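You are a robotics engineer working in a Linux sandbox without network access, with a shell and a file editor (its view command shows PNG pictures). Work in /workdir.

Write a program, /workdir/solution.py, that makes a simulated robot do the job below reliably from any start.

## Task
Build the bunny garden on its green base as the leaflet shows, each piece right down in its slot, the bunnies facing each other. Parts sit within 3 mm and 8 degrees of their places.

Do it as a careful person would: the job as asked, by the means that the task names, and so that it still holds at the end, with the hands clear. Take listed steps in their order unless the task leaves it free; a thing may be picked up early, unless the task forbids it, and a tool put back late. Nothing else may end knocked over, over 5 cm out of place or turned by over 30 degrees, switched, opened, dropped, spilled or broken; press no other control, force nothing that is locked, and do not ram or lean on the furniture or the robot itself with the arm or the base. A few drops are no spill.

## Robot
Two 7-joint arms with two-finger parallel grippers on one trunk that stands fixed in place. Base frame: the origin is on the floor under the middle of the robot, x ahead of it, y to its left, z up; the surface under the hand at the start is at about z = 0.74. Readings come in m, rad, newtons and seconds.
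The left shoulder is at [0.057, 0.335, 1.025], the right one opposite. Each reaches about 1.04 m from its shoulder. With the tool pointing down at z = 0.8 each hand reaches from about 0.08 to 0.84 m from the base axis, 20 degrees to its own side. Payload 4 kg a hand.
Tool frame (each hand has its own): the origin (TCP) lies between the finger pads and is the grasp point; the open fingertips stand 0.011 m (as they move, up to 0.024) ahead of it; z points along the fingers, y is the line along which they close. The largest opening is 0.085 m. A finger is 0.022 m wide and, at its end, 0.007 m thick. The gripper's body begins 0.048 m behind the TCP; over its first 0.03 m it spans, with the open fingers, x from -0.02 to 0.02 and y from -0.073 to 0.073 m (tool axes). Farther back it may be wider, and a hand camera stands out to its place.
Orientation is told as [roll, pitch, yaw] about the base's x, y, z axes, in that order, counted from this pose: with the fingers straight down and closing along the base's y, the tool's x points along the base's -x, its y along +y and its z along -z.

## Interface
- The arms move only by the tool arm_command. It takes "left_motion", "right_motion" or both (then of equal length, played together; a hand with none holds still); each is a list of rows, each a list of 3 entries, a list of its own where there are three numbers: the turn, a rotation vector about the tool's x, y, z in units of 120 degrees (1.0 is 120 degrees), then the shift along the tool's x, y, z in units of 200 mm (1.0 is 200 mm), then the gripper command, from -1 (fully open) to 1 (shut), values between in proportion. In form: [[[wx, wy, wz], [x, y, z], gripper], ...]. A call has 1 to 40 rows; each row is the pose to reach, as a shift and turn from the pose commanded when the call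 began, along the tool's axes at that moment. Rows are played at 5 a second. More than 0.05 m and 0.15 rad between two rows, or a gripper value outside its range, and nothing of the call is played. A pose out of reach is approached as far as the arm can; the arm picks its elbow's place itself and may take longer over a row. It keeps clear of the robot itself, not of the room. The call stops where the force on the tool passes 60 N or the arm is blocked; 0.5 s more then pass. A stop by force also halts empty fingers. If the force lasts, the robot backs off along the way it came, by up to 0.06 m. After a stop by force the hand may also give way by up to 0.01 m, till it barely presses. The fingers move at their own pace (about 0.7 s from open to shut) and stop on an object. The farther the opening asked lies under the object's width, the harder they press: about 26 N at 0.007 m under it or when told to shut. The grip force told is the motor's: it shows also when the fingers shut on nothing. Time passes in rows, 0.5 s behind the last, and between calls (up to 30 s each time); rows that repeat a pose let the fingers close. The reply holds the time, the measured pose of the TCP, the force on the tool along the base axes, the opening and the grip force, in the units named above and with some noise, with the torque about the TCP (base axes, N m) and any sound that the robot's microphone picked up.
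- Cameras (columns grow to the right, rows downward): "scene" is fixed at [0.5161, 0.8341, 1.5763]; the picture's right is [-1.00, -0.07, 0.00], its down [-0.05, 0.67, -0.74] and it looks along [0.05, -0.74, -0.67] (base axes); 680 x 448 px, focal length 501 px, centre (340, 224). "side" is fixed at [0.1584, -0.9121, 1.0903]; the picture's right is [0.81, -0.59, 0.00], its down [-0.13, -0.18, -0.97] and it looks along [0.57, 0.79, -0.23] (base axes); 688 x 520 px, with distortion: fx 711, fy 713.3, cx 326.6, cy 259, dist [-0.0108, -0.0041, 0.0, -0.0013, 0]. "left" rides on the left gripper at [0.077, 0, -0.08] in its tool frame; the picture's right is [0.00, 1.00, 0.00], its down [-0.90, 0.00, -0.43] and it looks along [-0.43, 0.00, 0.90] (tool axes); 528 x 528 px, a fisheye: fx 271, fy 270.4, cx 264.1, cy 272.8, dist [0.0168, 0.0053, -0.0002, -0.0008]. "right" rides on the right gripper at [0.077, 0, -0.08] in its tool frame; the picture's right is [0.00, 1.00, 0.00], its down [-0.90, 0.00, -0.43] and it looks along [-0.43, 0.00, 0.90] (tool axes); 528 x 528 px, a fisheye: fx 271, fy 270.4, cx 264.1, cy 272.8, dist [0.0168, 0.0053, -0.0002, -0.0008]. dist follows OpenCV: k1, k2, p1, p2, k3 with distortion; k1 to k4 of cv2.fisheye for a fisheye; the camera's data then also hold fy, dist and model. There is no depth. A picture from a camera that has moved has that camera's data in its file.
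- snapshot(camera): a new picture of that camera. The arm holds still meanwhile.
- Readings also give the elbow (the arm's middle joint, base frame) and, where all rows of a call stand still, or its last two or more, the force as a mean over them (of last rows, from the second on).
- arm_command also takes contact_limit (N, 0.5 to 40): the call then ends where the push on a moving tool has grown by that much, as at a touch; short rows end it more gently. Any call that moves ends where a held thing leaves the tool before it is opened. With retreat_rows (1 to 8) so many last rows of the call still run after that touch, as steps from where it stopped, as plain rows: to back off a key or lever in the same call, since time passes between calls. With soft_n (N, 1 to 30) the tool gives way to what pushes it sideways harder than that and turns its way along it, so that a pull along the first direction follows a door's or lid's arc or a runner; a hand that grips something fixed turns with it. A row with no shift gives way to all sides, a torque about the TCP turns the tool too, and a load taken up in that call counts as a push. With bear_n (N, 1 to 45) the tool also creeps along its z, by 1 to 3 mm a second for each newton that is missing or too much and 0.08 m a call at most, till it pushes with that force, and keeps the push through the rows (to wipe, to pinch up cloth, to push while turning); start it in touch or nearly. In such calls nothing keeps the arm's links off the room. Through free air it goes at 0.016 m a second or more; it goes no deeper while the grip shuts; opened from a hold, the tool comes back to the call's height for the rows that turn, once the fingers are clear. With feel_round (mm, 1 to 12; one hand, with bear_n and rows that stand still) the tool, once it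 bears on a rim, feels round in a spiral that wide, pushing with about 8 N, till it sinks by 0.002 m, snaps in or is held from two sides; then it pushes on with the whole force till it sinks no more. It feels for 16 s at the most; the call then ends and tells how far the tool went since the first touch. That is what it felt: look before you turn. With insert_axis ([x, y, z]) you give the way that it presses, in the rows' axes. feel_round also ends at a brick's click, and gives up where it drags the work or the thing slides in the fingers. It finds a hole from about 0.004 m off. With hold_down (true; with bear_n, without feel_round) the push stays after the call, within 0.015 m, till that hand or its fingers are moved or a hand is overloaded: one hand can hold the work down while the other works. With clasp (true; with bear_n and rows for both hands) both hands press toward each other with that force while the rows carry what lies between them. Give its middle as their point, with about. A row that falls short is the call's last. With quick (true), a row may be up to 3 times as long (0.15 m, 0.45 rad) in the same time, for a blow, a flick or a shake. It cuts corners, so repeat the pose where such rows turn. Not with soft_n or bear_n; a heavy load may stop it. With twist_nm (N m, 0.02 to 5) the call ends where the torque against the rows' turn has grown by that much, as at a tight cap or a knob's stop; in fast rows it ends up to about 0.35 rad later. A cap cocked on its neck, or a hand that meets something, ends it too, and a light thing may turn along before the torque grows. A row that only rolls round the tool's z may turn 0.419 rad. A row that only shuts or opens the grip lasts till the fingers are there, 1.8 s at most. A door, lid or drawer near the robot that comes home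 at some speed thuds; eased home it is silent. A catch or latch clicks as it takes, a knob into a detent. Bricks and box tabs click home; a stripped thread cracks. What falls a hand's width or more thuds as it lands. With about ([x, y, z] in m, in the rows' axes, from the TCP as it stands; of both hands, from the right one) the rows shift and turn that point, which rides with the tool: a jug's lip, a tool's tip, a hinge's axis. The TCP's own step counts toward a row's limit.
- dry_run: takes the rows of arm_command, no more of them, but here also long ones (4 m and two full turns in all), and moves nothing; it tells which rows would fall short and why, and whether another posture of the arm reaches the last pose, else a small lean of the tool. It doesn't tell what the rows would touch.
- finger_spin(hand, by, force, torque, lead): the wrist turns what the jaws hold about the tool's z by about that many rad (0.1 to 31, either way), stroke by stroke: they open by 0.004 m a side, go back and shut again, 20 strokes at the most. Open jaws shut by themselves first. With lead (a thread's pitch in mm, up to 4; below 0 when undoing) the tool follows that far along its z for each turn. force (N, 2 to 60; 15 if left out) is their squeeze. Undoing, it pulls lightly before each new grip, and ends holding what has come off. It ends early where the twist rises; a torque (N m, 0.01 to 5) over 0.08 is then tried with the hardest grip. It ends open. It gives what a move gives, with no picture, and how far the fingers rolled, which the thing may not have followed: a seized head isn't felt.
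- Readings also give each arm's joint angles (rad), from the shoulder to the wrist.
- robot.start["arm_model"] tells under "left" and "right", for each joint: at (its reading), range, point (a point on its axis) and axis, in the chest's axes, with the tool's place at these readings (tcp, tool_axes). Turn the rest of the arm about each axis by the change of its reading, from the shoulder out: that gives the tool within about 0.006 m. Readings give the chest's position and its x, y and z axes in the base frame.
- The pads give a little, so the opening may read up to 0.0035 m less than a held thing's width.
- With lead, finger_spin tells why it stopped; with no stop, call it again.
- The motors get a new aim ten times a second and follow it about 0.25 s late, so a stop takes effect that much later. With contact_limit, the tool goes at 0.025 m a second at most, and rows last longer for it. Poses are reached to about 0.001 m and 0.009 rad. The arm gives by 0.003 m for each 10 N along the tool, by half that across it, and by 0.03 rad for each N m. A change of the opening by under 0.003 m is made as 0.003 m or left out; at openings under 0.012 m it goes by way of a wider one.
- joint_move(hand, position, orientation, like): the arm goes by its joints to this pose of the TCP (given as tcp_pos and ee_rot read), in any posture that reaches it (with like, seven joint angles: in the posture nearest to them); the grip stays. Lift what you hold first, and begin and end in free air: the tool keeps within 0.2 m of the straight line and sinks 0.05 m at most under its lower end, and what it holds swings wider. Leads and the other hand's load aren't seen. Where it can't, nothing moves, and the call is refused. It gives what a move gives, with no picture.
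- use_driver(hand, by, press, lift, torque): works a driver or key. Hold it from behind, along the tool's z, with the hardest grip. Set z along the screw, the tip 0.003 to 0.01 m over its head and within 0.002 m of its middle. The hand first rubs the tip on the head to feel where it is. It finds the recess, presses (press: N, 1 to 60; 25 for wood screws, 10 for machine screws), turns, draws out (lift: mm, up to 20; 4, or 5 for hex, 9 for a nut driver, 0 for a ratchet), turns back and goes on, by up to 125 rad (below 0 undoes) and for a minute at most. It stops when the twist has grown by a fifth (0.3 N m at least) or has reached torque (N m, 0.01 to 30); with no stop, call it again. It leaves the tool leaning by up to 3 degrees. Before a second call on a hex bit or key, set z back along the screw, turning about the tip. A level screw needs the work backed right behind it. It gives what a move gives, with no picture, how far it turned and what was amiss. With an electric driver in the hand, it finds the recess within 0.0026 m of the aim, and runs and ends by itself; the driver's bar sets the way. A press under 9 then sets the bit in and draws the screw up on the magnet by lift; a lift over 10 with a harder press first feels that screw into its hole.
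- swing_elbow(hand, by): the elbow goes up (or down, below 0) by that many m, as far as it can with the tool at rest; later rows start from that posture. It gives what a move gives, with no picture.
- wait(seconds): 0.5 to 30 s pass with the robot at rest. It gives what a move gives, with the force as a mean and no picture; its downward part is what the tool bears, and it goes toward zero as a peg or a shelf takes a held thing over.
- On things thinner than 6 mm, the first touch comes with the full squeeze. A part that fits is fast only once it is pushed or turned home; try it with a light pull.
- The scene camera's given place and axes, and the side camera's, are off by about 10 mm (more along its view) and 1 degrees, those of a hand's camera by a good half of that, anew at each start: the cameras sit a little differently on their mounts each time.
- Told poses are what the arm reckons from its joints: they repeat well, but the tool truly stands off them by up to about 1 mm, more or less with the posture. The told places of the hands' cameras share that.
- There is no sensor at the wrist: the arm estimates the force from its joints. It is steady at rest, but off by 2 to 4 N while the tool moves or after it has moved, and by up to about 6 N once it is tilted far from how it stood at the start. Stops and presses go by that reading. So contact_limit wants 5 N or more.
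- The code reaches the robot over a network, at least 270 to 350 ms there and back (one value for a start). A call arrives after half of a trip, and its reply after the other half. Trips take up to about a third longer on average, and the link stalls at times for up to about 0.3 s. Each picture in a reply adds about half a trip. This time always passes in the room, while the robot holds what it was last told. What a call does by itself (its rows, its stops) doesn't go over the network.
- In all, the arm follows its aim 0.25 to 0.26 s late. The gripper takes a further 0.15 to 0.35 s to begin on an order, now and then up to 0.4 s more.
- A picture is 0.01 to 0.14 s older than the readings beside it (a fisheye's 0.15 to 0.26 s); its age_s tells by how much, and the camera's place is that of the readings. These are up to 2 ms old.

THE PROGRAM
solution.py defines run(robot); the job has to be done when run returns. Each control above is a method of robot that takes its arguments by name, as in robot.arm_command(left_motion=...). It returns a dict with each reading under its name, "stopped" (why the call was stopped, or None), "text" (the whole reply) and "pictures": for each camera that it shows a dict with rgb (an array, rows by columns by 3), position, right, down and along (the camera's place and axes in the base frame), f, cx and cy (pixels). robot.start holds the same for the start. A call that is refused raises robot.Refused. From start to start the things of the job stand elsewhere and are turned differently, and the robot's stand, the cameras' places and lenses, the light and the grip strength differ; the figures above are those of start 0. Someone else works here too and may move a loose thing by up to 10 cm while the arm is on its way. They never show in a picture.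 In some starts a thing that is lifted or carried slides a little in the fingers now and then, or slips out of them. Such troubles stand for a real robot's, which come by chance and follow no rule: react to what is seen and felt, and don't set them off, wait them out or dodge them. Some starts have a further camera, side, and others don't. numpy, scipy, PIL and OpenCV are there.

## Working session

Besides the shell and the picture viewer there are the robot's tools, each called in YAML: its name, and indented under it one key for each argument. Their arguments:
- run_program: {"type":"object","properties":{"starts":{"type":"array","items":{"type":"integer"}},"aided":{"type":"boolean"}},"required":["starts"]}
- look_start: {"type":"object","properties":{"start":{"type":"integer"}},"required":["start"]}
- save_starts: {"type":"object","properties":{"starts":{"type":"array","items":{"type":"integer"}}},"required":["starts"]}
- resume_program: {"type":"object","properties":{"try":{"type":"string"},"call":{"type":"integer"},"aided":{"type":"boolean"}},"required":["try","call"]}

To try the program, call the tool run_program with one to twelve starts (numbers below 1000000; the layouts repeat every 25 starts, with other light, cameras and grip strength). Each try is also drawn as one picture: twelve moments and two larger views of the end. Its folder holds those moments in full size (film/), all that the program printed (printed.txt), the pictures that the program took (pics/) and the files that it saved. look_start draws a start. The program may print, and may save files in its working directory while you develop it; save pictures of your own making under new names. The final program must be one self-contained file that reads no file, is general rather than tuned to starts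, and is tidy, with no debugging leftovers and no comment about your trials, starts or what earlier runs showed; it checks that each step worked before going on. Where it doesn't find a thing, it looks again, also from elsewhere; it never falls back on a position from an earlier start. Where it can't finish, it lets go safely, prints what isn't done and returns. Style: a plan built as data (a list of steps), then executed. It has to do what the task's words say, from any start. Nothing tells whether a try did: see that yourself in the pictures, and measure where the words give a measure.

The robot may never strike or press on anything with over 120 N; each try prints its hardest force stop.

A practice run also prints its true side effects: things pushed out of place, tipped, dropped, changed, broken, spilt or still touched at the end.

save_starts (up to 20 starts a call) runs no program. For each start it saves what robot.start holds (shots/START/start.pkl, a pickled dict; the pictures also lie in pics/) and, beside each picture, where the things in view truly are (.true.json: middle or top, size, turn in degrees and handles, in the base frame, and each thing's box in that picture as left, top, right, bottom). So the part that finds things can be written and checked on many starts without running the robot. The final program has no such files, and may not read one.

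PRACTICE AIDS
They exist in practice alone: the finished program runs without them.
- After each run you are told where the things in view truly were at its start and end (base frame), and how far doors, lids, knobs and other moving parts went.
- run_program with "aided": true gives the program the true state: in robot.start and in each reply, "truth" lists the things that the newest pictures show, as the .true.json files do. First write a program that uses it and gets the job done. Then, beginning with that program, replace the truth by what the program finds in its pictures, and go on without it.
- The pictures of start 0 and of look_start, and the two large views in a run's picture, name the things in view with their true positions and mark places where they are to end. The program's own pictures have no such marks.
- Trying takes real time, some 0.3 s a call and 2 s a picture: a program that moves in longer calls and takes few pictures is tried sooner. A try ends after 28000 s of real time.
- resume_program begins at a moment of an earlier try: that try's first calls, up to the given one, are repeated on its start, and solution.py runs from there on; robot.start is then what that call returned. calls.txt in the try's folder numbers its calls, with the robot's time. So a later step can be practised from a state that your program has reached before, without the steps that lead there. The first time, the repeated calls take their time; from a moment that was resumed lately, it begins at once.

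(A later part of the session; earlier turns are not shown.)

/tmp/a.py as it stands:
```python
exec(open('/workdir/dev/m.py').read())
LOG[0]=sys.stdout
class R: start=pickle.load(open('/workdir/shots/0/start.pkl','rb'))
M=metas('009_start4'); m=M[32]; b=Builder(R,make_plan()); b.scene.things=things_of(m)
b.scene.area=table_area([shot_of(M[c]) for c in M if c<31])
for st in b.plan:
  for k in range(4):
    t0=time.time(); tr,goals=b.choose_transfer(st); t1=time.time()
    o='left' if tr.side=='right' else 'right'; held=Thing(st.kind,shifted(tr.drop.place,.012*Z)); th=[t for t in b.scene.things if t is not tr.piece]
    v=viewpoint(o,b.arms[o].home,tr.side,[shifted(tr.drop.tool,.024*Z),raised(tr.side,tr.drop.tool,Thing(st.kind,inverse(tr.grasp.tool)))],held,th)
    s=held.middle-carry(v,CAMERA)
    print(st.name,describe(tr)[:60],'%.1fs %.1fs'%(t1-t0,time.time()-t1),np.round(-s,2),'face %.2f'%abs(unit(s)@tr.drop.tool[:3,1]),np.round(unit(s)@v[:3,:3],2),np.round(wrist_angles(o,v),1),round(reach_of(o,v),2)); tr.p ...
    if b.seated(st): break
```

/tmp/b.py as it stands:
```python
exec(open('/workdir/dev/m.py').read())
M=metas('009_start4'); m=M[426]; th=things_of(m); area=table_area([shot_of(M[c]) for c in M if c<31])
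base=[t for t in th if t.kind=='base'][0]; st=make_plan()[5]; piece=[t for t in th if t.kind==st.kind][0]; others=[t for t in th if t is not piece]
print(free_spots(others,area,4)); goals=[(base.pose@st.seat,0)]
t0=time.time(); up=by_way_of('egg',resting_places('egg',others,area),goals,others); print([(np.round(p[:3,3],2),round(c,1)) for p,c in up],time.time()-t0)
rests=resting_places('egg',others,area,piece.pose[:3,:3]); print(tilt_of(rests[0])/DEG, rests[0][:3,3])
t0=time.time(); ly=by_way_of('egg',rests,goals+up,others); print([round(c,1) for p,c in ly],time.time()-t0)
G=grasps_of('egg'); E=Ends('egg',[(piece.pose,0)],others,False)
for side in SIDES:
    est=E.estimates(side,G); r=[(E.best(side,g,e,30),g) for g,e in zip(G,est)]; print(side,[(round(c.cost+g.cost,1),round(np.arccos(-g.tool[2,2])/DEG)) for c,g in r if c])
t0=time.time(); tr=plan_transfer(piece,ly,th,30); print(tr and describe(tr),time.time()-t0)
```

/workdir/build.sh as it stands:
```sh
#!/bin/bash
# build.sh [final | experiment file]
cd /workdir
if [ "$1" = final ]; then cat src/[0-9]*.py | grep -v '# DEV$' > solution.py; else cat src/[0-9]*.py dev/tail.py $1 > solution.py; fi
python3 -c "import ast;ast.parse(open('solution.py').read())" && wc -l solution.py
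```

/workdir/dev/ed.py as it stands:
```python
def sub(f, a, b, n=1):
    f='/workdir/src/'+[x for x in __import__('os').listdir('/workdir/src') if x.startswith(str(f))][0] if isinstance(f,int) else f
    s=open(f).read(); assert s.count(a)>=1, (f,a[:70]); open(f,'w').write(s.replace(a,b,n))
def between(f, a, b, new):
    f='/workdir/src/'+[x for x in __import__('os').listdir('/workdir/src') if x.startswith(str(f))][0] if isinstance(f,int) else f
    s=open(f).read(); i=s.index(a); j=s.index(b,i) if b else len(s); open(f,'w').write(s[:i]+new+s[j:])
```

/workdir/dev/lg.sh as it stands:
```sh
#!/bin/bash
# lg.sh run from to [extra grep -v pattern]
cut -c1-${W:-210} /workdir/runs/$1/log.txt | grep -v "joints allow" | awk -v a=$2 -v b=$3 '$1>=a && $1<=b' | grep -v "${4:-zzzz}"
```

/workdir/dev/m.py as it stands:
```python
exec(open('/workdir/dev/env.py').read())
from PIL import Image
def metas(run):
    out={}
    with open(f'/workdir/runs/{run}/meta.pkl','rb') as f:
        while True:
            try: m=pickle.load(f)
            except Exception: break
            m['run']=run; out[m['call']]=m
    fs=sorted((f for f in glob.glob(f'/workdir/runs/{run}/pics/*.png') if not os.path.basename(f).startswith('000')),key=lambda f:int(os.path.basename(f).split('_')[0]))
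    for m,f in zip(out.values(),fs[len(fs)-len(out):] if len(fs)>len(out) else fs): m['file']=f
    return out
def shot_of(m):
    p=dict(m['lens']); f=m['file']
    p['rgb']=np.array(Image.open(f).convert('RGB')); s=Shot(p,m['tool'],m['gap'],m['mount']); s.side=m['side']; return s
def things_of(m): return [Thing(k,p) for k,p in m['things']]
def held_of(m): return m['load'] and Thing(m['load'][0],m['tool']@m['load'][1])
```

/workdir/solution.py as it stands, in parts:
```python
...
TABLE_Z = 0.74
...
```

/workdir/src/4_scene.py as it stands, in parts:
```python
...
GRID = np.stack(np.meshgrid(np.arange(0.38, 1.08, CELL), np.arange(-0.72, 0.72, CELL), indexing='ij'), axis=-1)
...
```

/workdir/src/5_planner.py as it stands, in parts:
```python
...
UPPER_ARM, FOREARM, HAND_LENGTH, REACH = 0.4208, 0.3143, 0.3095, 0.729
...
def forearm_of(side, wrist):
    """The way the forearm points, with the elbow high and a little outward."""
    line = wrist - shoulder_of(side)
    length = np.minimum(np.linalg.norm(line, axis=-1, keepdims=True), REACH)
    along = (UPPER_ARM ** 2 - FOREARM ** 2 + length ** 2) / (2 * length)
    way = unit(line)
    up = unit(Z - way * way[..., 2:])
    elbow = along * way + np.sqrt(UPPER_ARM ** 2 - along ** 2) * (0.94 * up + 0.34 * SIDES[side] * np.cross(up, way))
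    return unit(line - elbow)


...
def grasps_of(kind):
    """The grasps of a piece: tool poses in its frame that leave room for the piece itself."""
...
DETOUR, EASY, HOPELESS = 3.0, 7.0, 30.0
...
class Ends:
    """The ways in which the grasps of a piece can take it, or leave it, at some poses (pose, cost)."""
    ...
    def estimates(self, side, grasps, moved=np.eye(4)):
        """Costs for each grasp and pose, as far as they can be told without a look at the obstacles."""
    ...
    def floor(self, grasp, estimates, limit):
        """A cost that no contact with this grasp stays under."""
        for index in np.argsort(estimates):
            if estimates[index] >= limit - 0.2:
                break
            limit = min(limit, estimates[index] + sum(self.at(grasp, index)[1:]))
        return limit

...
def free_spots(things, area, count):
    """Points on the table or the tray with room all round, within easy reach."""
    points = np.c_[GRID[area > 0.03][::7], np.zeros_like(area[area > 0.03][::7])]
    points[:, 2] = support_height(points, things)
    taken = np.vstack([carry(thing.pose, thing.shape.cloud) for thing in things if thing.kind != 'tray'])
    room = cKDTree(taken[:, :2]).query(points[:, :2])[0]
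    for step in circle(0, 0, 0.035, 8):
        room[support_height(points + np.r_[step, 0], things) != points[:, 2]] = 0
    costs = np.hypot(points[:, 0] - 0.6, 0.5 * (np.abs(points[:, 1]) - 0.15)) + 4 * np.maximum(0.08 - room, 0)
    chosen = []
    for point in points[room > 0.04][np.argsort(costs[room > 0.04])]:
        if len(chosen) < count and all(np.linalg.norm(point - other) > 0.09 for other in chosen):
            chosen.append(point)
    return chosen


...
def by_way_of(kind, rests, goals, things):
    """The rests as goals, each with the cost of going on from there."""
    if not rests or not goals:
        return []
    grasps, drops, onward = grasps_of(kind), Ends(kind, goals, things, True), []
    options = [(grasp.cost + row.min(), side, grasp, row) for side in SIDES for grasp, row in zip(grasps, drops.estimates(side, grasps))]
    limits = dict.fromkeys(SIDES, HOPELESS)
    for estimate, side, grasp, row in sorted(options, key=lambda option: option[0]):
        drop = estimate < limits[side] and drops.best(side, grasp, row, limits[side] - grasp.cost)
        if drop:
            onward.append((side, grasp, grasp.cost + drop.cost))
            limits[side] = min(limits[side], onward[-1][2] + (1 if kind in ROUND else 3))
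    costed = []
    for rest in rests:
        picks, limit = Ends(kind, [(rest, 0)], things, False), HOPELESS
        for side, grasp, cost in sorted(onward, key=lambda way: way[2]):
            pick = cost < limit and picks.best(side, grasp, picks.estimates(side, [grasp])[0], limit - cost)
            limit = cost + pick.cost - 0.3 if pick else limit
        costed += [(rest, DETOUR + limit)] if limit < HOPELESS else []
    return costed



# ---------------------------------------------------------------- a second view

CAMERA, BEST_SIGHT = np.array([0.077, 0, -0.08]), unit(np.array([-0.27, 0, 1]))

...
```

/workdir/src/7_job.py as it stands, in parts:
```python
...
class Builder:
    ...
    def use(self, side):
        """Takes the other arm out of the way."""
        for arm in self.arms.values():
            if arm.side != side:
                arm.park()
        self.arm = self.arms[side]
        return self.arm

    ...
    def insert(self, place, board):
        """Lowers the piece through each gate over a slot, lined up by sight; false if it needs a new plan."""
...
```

```bash
cd /workdir && python3 - <<'EOF'
exec(open('/workdir/dev/ed.py').read())
between(5,"    grasps, drops, onward = grasps_of(kind)","\n\n# ---------------------------------------------------------------- a second view",'''    grasps, drops, costed = grasps_of(kind), Ends(kind, goals, things, True), []
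    later = {side: drops.estimates(side, grasps) for side in SIDES}

    @lru_cache(maxsize=None)
    def onward(side, index):
        drop = drops.best(side, grasps[index], later[side][index], HOPELESS - DETOUR)
        return grasps[index].cost + drop.cost if drop else np.inf

    for rest in rests:
        picks, best = Ends(kind, [(rest, 0)], things, False), np.inf
        limit = min([HOPELESS - DETOUR] + [cost + 2 for _, cost in costed])
        options = [(grasps[index].cost + row.min() + later[side][index].min(), side, index, row)
                   for side in SIDES for index, row in enumerate(picks.estimates(side, grasps))]
        for estimate, side, index, row in sorted(options, key=lambda option: option[0]):
            if estimate >= limit:
                break
            room = limit - estimate + row.min()
            if picks.floor(grasps[index], row, room) < room:
                pick = picks.best(side, grasps[index], row, limit - onward(side, index))
                if pick:
                    best = pick.cost + onward(side, index)
                    limit = best - 1
        costed += [(rest, DETOUR + best)] if best < np.inf else []
    return costed
''')
sub(5,"    points = np.c_[GRID[area > 0.03][::7], np.zeros_like(area[area > 0.03][::7])]\n","    points = np.insert(GRID[area > 0.06][::7], 2, TABLE_Z, axis=1)\n")
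EOF
python3 /tmp/b.py | cut -c1-400 | grep -v "^right\|^left \["; python3 /tmp/a.py
```

```text
[array([ 0.516, -0.084,  0.74 ]), array([0.504, 0.04 , 0.74 ]), array([ 0.512, -0.38 ,  0.74 ]), array([0.584, 0.448, 0.74 ])]
[(array([ 0.52, -0.08,  0.74]), np.float64(4.6)), (array([0.5 , 0.04, 0.74]), np.float64(4.6)), (array([ 0.51, -0.38,  0.74]), np.float64(5.5)), (array([0.58, 0.45, 0.74]), np.float64(4.6))] 1.8607470989227295
85.85960940638486 [ 0.516 -0.084  0.751]
[np.float64(10.1), np.float64(9.6), np.float64(9.5), np.float64(9.5), np.float64(9.5), np.float64(9.6), np.float64(11.2), np.float64(9.9), np.float64(10.3), np.float64(11.3), np.float64(10.9), np.float64(9.9), np.float64(9.8), np.float64(9.9), np.float64(9.6), np.float64(9.6), np.float64(9.5), np.float64(9.5), np.float64(10.1), np.float64(9.6), np.float64(9.8), np.float64(11.3), np.float64(10.6), 
left cost 13.9 w26 tip [ 3.  0. 28.] lean 90 | pick 1.2 at [ 0.666 -0.217  0.763] tilt 111 open 38 back q [0.9 1.1] r 0.699 | drop 9.6 q [ 1.2 -0.8] r 0.627 5.048763751983643
door wall left cost 0.2 w6 tip [ 0.  0. 44.] lean 0 | pick 0.2 at [0.5 0.9s 0.2s [-0.26 -0.    0.14] face 0.88 [-0.33  0.13  0.93] [0.7 0.1] 0.37
window wall right cost 1.6 w6 tip [-22.   0.  22.] lean 45 | pick 0.5 at 2.8s 0.2s [-0.17 -0.    0.21] face 0.63 [-0.11  0.    0.99] [ 0.9 -2.2] 0.41
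roof right cost 0.7 w12 tip [ 0. -4.  6.] lean 23 | pick 0.6 at [ 0.3s 0.2s [0.01 0.21 0.16] face 0.79 [-0.17  0.21  0.96] [0.9 0.7] 0.55
green tree left cost 0.2 w6 tip [-5.  0. 86.] lean 30 | pick 0.0 at [0. 0.4s 0.2s [-0.2   0.07  0.18] face 0.71 [-0.18  0.17  0.97] [0.8 1.2] 0.37
pink tree left cost 0.6 w6 tip [-22.   0.  65.] lean 15 | pick 0.0 at  0.4s 0.2s [ 0.01 -0.21  0.18] face 0.77 [-0.18 -0.17  0.97] [ 1.  -0.8] 0.57
egg left cost 12.6 w26 tip [ 3.  0. 27.] lean 82 | pick 0.2 at [ 14.4s 0.2s [-0.25 -0.07  0.18] face 0.85 [-0.27  0.05  0.96] [ 0.9 -0.6] 0.64
egg left cost 6.5 w26 tip [-1.  0. 22.] lean 38 | pick 0.2 at [0 1.7s 0.1s [-0.23  0.13  0.17] face 0.85 [-0.29  0.07  0.96] [1.2 0.5] 0.37
egg left cost 1.4 w26 tip [ 6.  0. 18.] lean 15 | pick 0.0 at [  0.5s 0.1s [-0.26  0.    0.16] face 0.86 [-0.3  -0.09  0.95] [ 1.1 -2. ] 0.49
black bunny right cost 3.0 w44 tip [ 0. -1.  5.] lean 8 | pick 0.5 at [  0.7s 0.1s [-0.    0.26  0.15] face 0.86 [-0.31  0.09  0.95] [ 0.8 -0.2] 0.5
beige bunny right cost 3.7 w44 tip [0. 1. 5.] lean 8 | pick 0.0 at [ 0.7 0.3s 0.1s [0.07 0.25 0.15] face 0.82 [-0.31  0.09  0.95] [ 1.  -0.3] 0.58
back left fence left cost 5.8 w6 tip [42.  0. 36.] lean 30 | pick 0.0 at [0. 8.6s 0.5s [-0.21  0.01  0.2 ] face 0.74 [-0.2   0.1   0.97] [0.6 1. ] 0.43
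back right fence left cost 1.6 w6 tip [-16.   0.  40.] lean 38 | pick 0.0 at  0.6s 0.4s [-0.14  0.04  0.22] face 0.51 [ 0.05 -0.    1.  ] [1.  1.7] 0.53
left fence left cost 1.0 w6 tip [-37.   0.  29.] lean 8 | pick 0.0 at [ 0.3s 0.3s [-0.   -0.17  0.22] face 0.61 [-0.13 -0.    0.99] [ 1.1 -1.7] 0.63
right fence left cost 0.4 w6 tip [-18.   0.  32.] lean 23 | pick 0.0 at  0.1s 0.2s [-0.   -0.26  0.15] face 0.87 [-0.31 -0.1   0.94] [1.  0.2] 0.58
carrot 1 left cost 0.1 w18 tip [ 1.  0. 18.] lean 8 | pick 0.0 at [ 0 0.5s 0.2s [ 0.07 -0.25  0.15] face 0.87 [-0.31 -0.1   0.94] [0.9 0.3] 0.56
carrot 2 left cost 2.2 w18 tip [ 4.  0. 23.] lean 38 | pick 0.0 at [  7.2s 0.2s [ 0.13 -0.22  0.2 ] face 0.65 [-0.13 -0.19  0.97] [ 1.5 -0.9] 0.67
carrot 3 right cost 0.1 w18 tip [ 1.  0. 18.] lean 8 | pick 0.0 at [  0.2s 0.2s [-0.25  0.07  0.15] face 0.85 [-0.31  0.1   0.94] [1.  1.8] 0.39
carrot 4 right cost 0.0 w18 tip [ 0.  0. 18.] lean 0 | pick 0.0 at [  0.1s 0.2s [-0.18 -0.12  0.2 ] face 0.72 [-0.2  -0.11  0.97] [ 1.3 -1.2] 0.51/workdir/src/5_planner.py:30: RuntimeWarning: invalid value encountered in sqrt
  elbow = along * way + np.sqrt(UPPER_ARM ** 2 - along ** 2) * (0.94 * up + 0.34 * SIDES[side] * np.cross(up, way))
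```

```bash
cd /workdir && python3 - <<'EOF'
exec(open('/workdir/dev/ed.py').read())
sub(5,"np.minimum(np.linalg.norm(line, axis=-1, keepdims=True), REACH)","np.clip(np.linalg.norm(line, axis=-1, keepdims=True), 0.15, REACH)")
EOF
./build.sh
```

```text
1927 solution.py
```

run_program:
  starts: [3,4,5,9]
  aided: true

```text
start 3: the program ran to its end; ended at 622 s after 260 calls; force stops 0; side effects: gd egg is still touched; picture: runs/011_start3/film.png
truly, at the start (base frame, m): garden base middle [0.677, 0.001, 0.75], turned -85.0 degrees; picket fence middle [0.575, 0.339, 0.771], turned -87.0 degrees; picket fence middle [0.619, 0.341, 0.771], turned -87.0 degrees; picket fence middle [0.663, 0.343, 0.771], turned -87.0 degrees; picket fence middle [0.707, 0.345, 0.771], turned -87.0 degrees; hutch door wall middle [0.582, 0.205, 0.782], turned -87.0 degrees; hutch window wall middle [0.626, 0.207, 0.782], turned -87.0 degrees; hutch roof middle [0.776, -0.334, 0.771], turned 153.0 degrees; green tree half middle [0.67, 0.209, 0.799], turned -87.0 degrees; pink tree half middle [0.714, 0.211, 0.799], turned -87.0 degrees; wooden carrot middle [0.536, -0.423, 0.749], turned 46.0 degrees; wooden carrot middle [0.562, -0.166, 0.769], turned -33.0 degrees; wooden carrot middle [0.568, -0.254, 0.769], turned 52.0 degrees; wooden carrot middle [0.682, -0.151, 0.769], turned -81.0 degrees; black garden bunny middle [0.634, -0.23, 0.775], turned -168.0 degrees; beige garden bunny middle [0.702, -0.239, 0.775], turned -117.0 degrees
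truly, at the end (base frame, m): garden base middle [0.677, 0.001, 0.75], turned -85.0 degrees; picket fence middle [0.576, 0.338, 0.771], turned -87.0 degrees; picket fence middle [0.62, 0.341, 0.771], turned -87.0 degrees; picket fence middle [0.664, 0.343, 0.771], turned -87.0 degrees; picket fence middle [0.708, 0.345, 0.771], turned -87.0 degrees; hutch door wall middle [0.674, 0.059, 0.79], turned -85.0 degrees; hutch window wall middle [0.719, 0.063, 0.79], turned -84.0 degrees; hutch roof middle [0.697, 0.061, 0.822], turned 96.0 degrees; green tree half middle [0.708, -0.058, 0.807], turned -85.0 degrees; pink tree half middle [0.708, -0.058, 0.807], turned 6.0 degrees; wooden carrot middle [0.536, -0.423, 0.749], turned 46.0 degrees; wooden carrot middle [0.562, -0.166, 0.769], turned -33.0 degrees; wooden carrot middle [0.568, -0.254, 0.769], turned 52.0 degrees; wooden carrot middle [0.682, -0.151, 0.769], turned -81.0 degrees; black garden bunny middle [0.634, -0.23, 0.775], turned -168.0 degrees; beige garden bunny middle [0.702, -0.239, 0.775], turned -117.0 degrees
egg: the pink tree is not where it was
egg: the egg cannot be made out in the fingers
roof: no way was found to set the roof down
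roof: no way was found to set the roof down
roof: no way was found to set the roof down
roof: no way was found to set the roof down
Not done: roof, egg, black bunny, beige bunny, back left fence, back right fence, left fence, right fence, carrot 1, carrot 2, carrot 3, carrot 4

start 4: the program ran to its end; ended at 830 s after 345 calls; force stops 0; side effects: none; picture: runs/011_start4/film.png
truly, at the start (base frame, m): garden base middle [0.678, -0.023, 0.75], turned -86.0 degrees; picket fence middle [0.552, 0.303, 0.771], turned -84.0 degrees; picket fence middle [0.595, 0.308, 0.771], turned -84.0 degrees; picket fence middle [0.639, 0.313, 0.771], turned -84.0 degrees; picket fence middle [0.683, 0.317, 0.771], turned -84.0 degrees; hutch door wall middle [0.567, 0.17, 0.782], turned -84.0 degrees; hutch window wall middle [0.61, 0.174, 0.782], turned -84.0 degrees; hutch roof middle [0.744, -0.404, 0.771], turned 4.0 degrees; green tree half middle [0.654, 0.179, 0.799], turned -84.0 degrees; pink tree half middle [0.698, 0.184, 0.799], turned -84.0 degrees; wooden carrot middle [0.54, -0.276, 0.769], turned 171.0 degrees; wooden carrot middle [0.55, -0.19, 0.769], turned 88.0 degrees; wooden carrot middle [0.601, -0.35, 0.772], turned -91.0 degrees; wooden carrot middle [0.6, -0.4, 0.772], turned -91.0 degrees; black garden bunny middle [0.631, -0.296, 0.775], turned -3.0 degrees; beige garden bunny middle [0.709, -0.259, 0.775], turned 81.0 degrees
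truly, at the end (base frame, m): garden base middle [0.677, -0.023, 0.75], turned -86.0 degrees; picket fence middle [0.552, 0.302, 0.771], turned -83.0 degrees; picket fence middle [0.596, 0.308, 0.771], turned -83.0 degrees; picket fence middle [0.639, 0.313, 0.771], turned -83.0 degrees; picket fence middle [0.683, 0.318, 0.771], turned -83.0 degrees; hutch door wall middle [0.676, 0.035, 0.79], turned -86.0 degrees; hutch window wall middle [0.722, 0.038, 0.79], turned -86.0 degrees; hutch roof middle [0.699, 0.036, 0.822], turned 94.0 degrees; green tree half middle [0.707, -0.084, 0.807], turned -86.0 degrees; pink tree half middle [0.708, -0.084, 0.807], turned 4.0 degrees; wooden carrot middle [0.54, -0.276, 0.769], turned 171.0 degrees; wooden carrot middle [0.55, -0.19, 0.769], turned 88.0 degrees; wooden carrot middle [0.601, -0.35, 0.772], turned -91.0 degrees; wooden carrot middle [0.6, -0.399, 0.772], turned -91.0 degrees; black garden bunny middle [0.631, -0.296, 0.775], turned -3.0 degrees; beige garden bunny middle [0.709, -0.259, 0.775], turned 81.0 degrees
egg: the egg may not stand as it should
egg: the egg may not stand as it should
Not done: egg, black bunny, beige bunny, back left fence, back right fence, left fence, right fence, carrot 1, carrot 2, carrot 3, carrot 4

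start 5: the program ran to its end; ended at 486 s after 228 calls; force stops 0; side effects: gd egg is still touched; picture: runs/011_start5/film.png
truly, at the start (base frame, m): garden base middle [0.649, -0.024, 0.75], turned -175.0 degrees; picket fence middle [0.637, 0.347, 0.771], turned -92.0 degrees; picket fence middle [0.681, 0.346, 0.771], turned -92.0 degrees; picket fence middle [0.725, 0.344, 0.771], turned -92.0 degrees; picket fence middle [0.769, 0.343, 0.771], turned -92.0 degrees; hutch door wall middle [0.632, 0.213, 0.782], turned -92.0 degrees; hutch window wall middle [0.676, 0.212, 0.782], turned -92.0 degrees; hutch roof middle [0.739, -0.332, 0.776], turned -91.0 degrees; green tree half middle [0.72, 0.21, 0.799], turned -92.0 degrees; pink tree half middle [0.764, 0.209, 0.799], turned -92.0 degrees; wooden carrot middle [0.726, -0.157, 0.769], turned -164.0 degrees; wooden carrot middle [0.572, -0.274, 0.769], turned 15.0 degrees; wooden carrot middle [0.795, -0.211, 0.769], turned 81.0 degrees; wooden carrot middle [0.574, -0.187, 0.769], turned -168.0 degrees; black garden bunny middle [0.664, -0.188, 0.775], turned -62.0 degrees; beige garden bunny middle [0.721, -0.253, 0.775], turned 25.0 degrees
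truly, at the end (base frame, m): garden base middle [0.649, -0.024, 0.75], turned -175.0 degrees; picket fence middle [0.637, 0.347, 0.771], turned -92.0 degrees; picket fence middle [0.681, 0.346, 0.771], turned -92.0 degrees; picket fence middle [0.725, 0.345, 0.771], turned -92.0 degrees; picket fence middle [0.769, 0.343, 0.771], turned -92.0 degrees; hutch door wall middle [0.706, -0.02, 0.79], turned 5.0 degrees; hutch window wall middle [0.711, -0.066, 0.79], turned -174.0 degrees; hutch roof middle [0.708, -0.042, 0.822], turned 6.0 degrees; green tree half middle [0.59, -0.055, 0.807], turned 5.0 degrees; pink tree half middle [0.59, -0.055, 0.807], turned -84.0 degrees; wooden carrot middle [0.726, -0.157, 0.769], turned -164.0 degrees; wooden carrot middle [0.572, -0.274, 0.769], turned 15.0 degrees; wooden carrot middle [0.795, -0.211, 0.769], turned 81.0 degrees; wooden carrot middle [0.574, -0.187, 0.769], turned -168.0 degrees; black garden bunny middle [0.664, -0.188, 0.775], turned -62.0 degrees; beige garden bunny middle [0.721, -0.253, 0.775], turned 25.0 degrees
egg: the pink tree is not where it was
egg: the egg cannot be made out in the fingers
egg: the egg cannot be made out in the fingers
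pink tree: no way was found to set the pink tree down
pink tree: no way was found to set the pink tree down
pink tree: no way was found to set the pink tree down
pink tree: no way was found to set the pink tree down
Not done: pink tree, egg, black bunny, beige bunny, back left fence, back right fence, left fence, right fence, carrot 1, carrot 2, carrot 3, carrot 4

start 9: the program crashed; ended at 3 s after 1 calls; force stops 0; side effects: none; picture: runs/011_start9/film.png
truly, at the start (base frame, m): garden base middle [0.68, 0.066, 0.75], turned -90.0 degrees; picket fence middle [0.575, 0.399, 0.771], turned -87.0 degrees; picket fence middle [0.619, 0.401, 0.771], turned -87.0 degrees; picket fence middle [0.663, 0.403, 0.771], turned -87.0 degrees; picket fence middle [0.707, 0.406, 0.771], turned -87.0 degrees; hutch door wall middle [0.582, 0.265, 0.782], turned -87.0 degrees; hutch window wall middle [0.625, 0.267, 0.782], turned -87.0 degrees; hutch roof middle [0.756, -0.288, 0.771], turned -5.0 degrees; green tree half middle [0.669, 0.269, 0.799], turned -87.0 degrees; pink tree half middle [0.713, 0.271, 0.799], turned -87.0 degrees; wooden carrot middle [0.683, -0.333, 0.769], turned -90.0 degrees; wooden carrot middle [0.548, -0.094, 0.769], turned -84.0 degrees; wooden carrot middle [0.682, -0.415, 0.769], turned -2.0 degrees; wooden carrot middle [0.753, -0.085, 0.769], turned 173.0 degrees; black garden bunny middle [0.653, -0.116, 0.775], turned 162.0 degrees; beige garden bunny middle [0.754, -0.148, 0.775], turned -31.0 degrees
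truly, at the end (base frame, m): garden base middle [0.68, 0.066, 0.75], turned -90.0 degrees; picket fence middle [0.575, 0.399, 0.771], turned -87.0 degrees; picket fence middle [0.619, 0.401, 0.771], turned -87.0 degrees; picket fence middle [0.663, 0.403, 0.771], turned -87.0 degrees; picket fence middle [0.707, 0.406, 0.771], turned -87.0 degrees; hutch door wall middle [0.582, 0.265, 0.782], turned -87.0 degrees; hutch window wall middle [0.625, 0.267, 0.782], turned -87.0 degrees; hutch roof middle [0.756, -0.288, 0.771], turned -5.0 degrees; green tree half middle [0.669, 0.269, 0.799], turned -87.0 degrees; pink tree half middle [0.713, 0.271, 0.799], turned -87.0 degrees; wooden carrot middle [0.683, -0.333, 0.769], turned -90.0 degrees; wooden carrot middle [0.548, -0.094, 0.769], turned -84.0 degrees; wooden carrot middle [0.682, -0.415, 0.769], turned -2.0 degrees; wooden carrot middle [0.753, -0.085, 0.769], turned 173.0 degrees; black garden bunny middle [0.653, -0.116, 0.775], turned 162.0 degrees; beige garden bunny middle [0.754, -0.148, 0.775], turned -31.0 degrees
Traceback (most recent call last):
  File "solution.py", line 1867, in run
    left = builder.build()
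  File "solution.py", line 1844, in build
    self.take_stock()
    ~~~~~~~~~~~~~~~^^
  File "solution.py", line 1610, in take_stock
    self.survey()
    ~~~~~~~~~~~^^
  File "solution.py", line 1575, in survey
    arm, own = self.use(side), []
               ~~~~~~~~^^^^^^
  File "solution.py", line 1564, in use
    arm.park()
    ~~~~~~~~^^
  File "solution.py", line 1496, in park
    self.travel(self.home)
    ~~~~~~~~~~~^^^^^^^^^^^
  File "solution.py", line 1483, in travel
    raise Mishap('an arm could not go its way')
<run_path>.Mishap: an arm could not go its way
```

```bash
cd /workdir && wc -l src/* && ls runs | tail -20
```

```text
  100 src/1_geometry.py
  254 src/2_shapes.py
  249 src/3_vision.py
  349 src/4_scene.py
  445 src/5_planner.py
  103 src/6_arms.py
  369 src/7_job.py
 1869 total
002_start1
004_start1
005_start1
006_start1
007_start1
008_start2
008_start3
008_start5
009_start3
009_start4
010_start5
011_start3
011_start4
011_start5
011_start9
```

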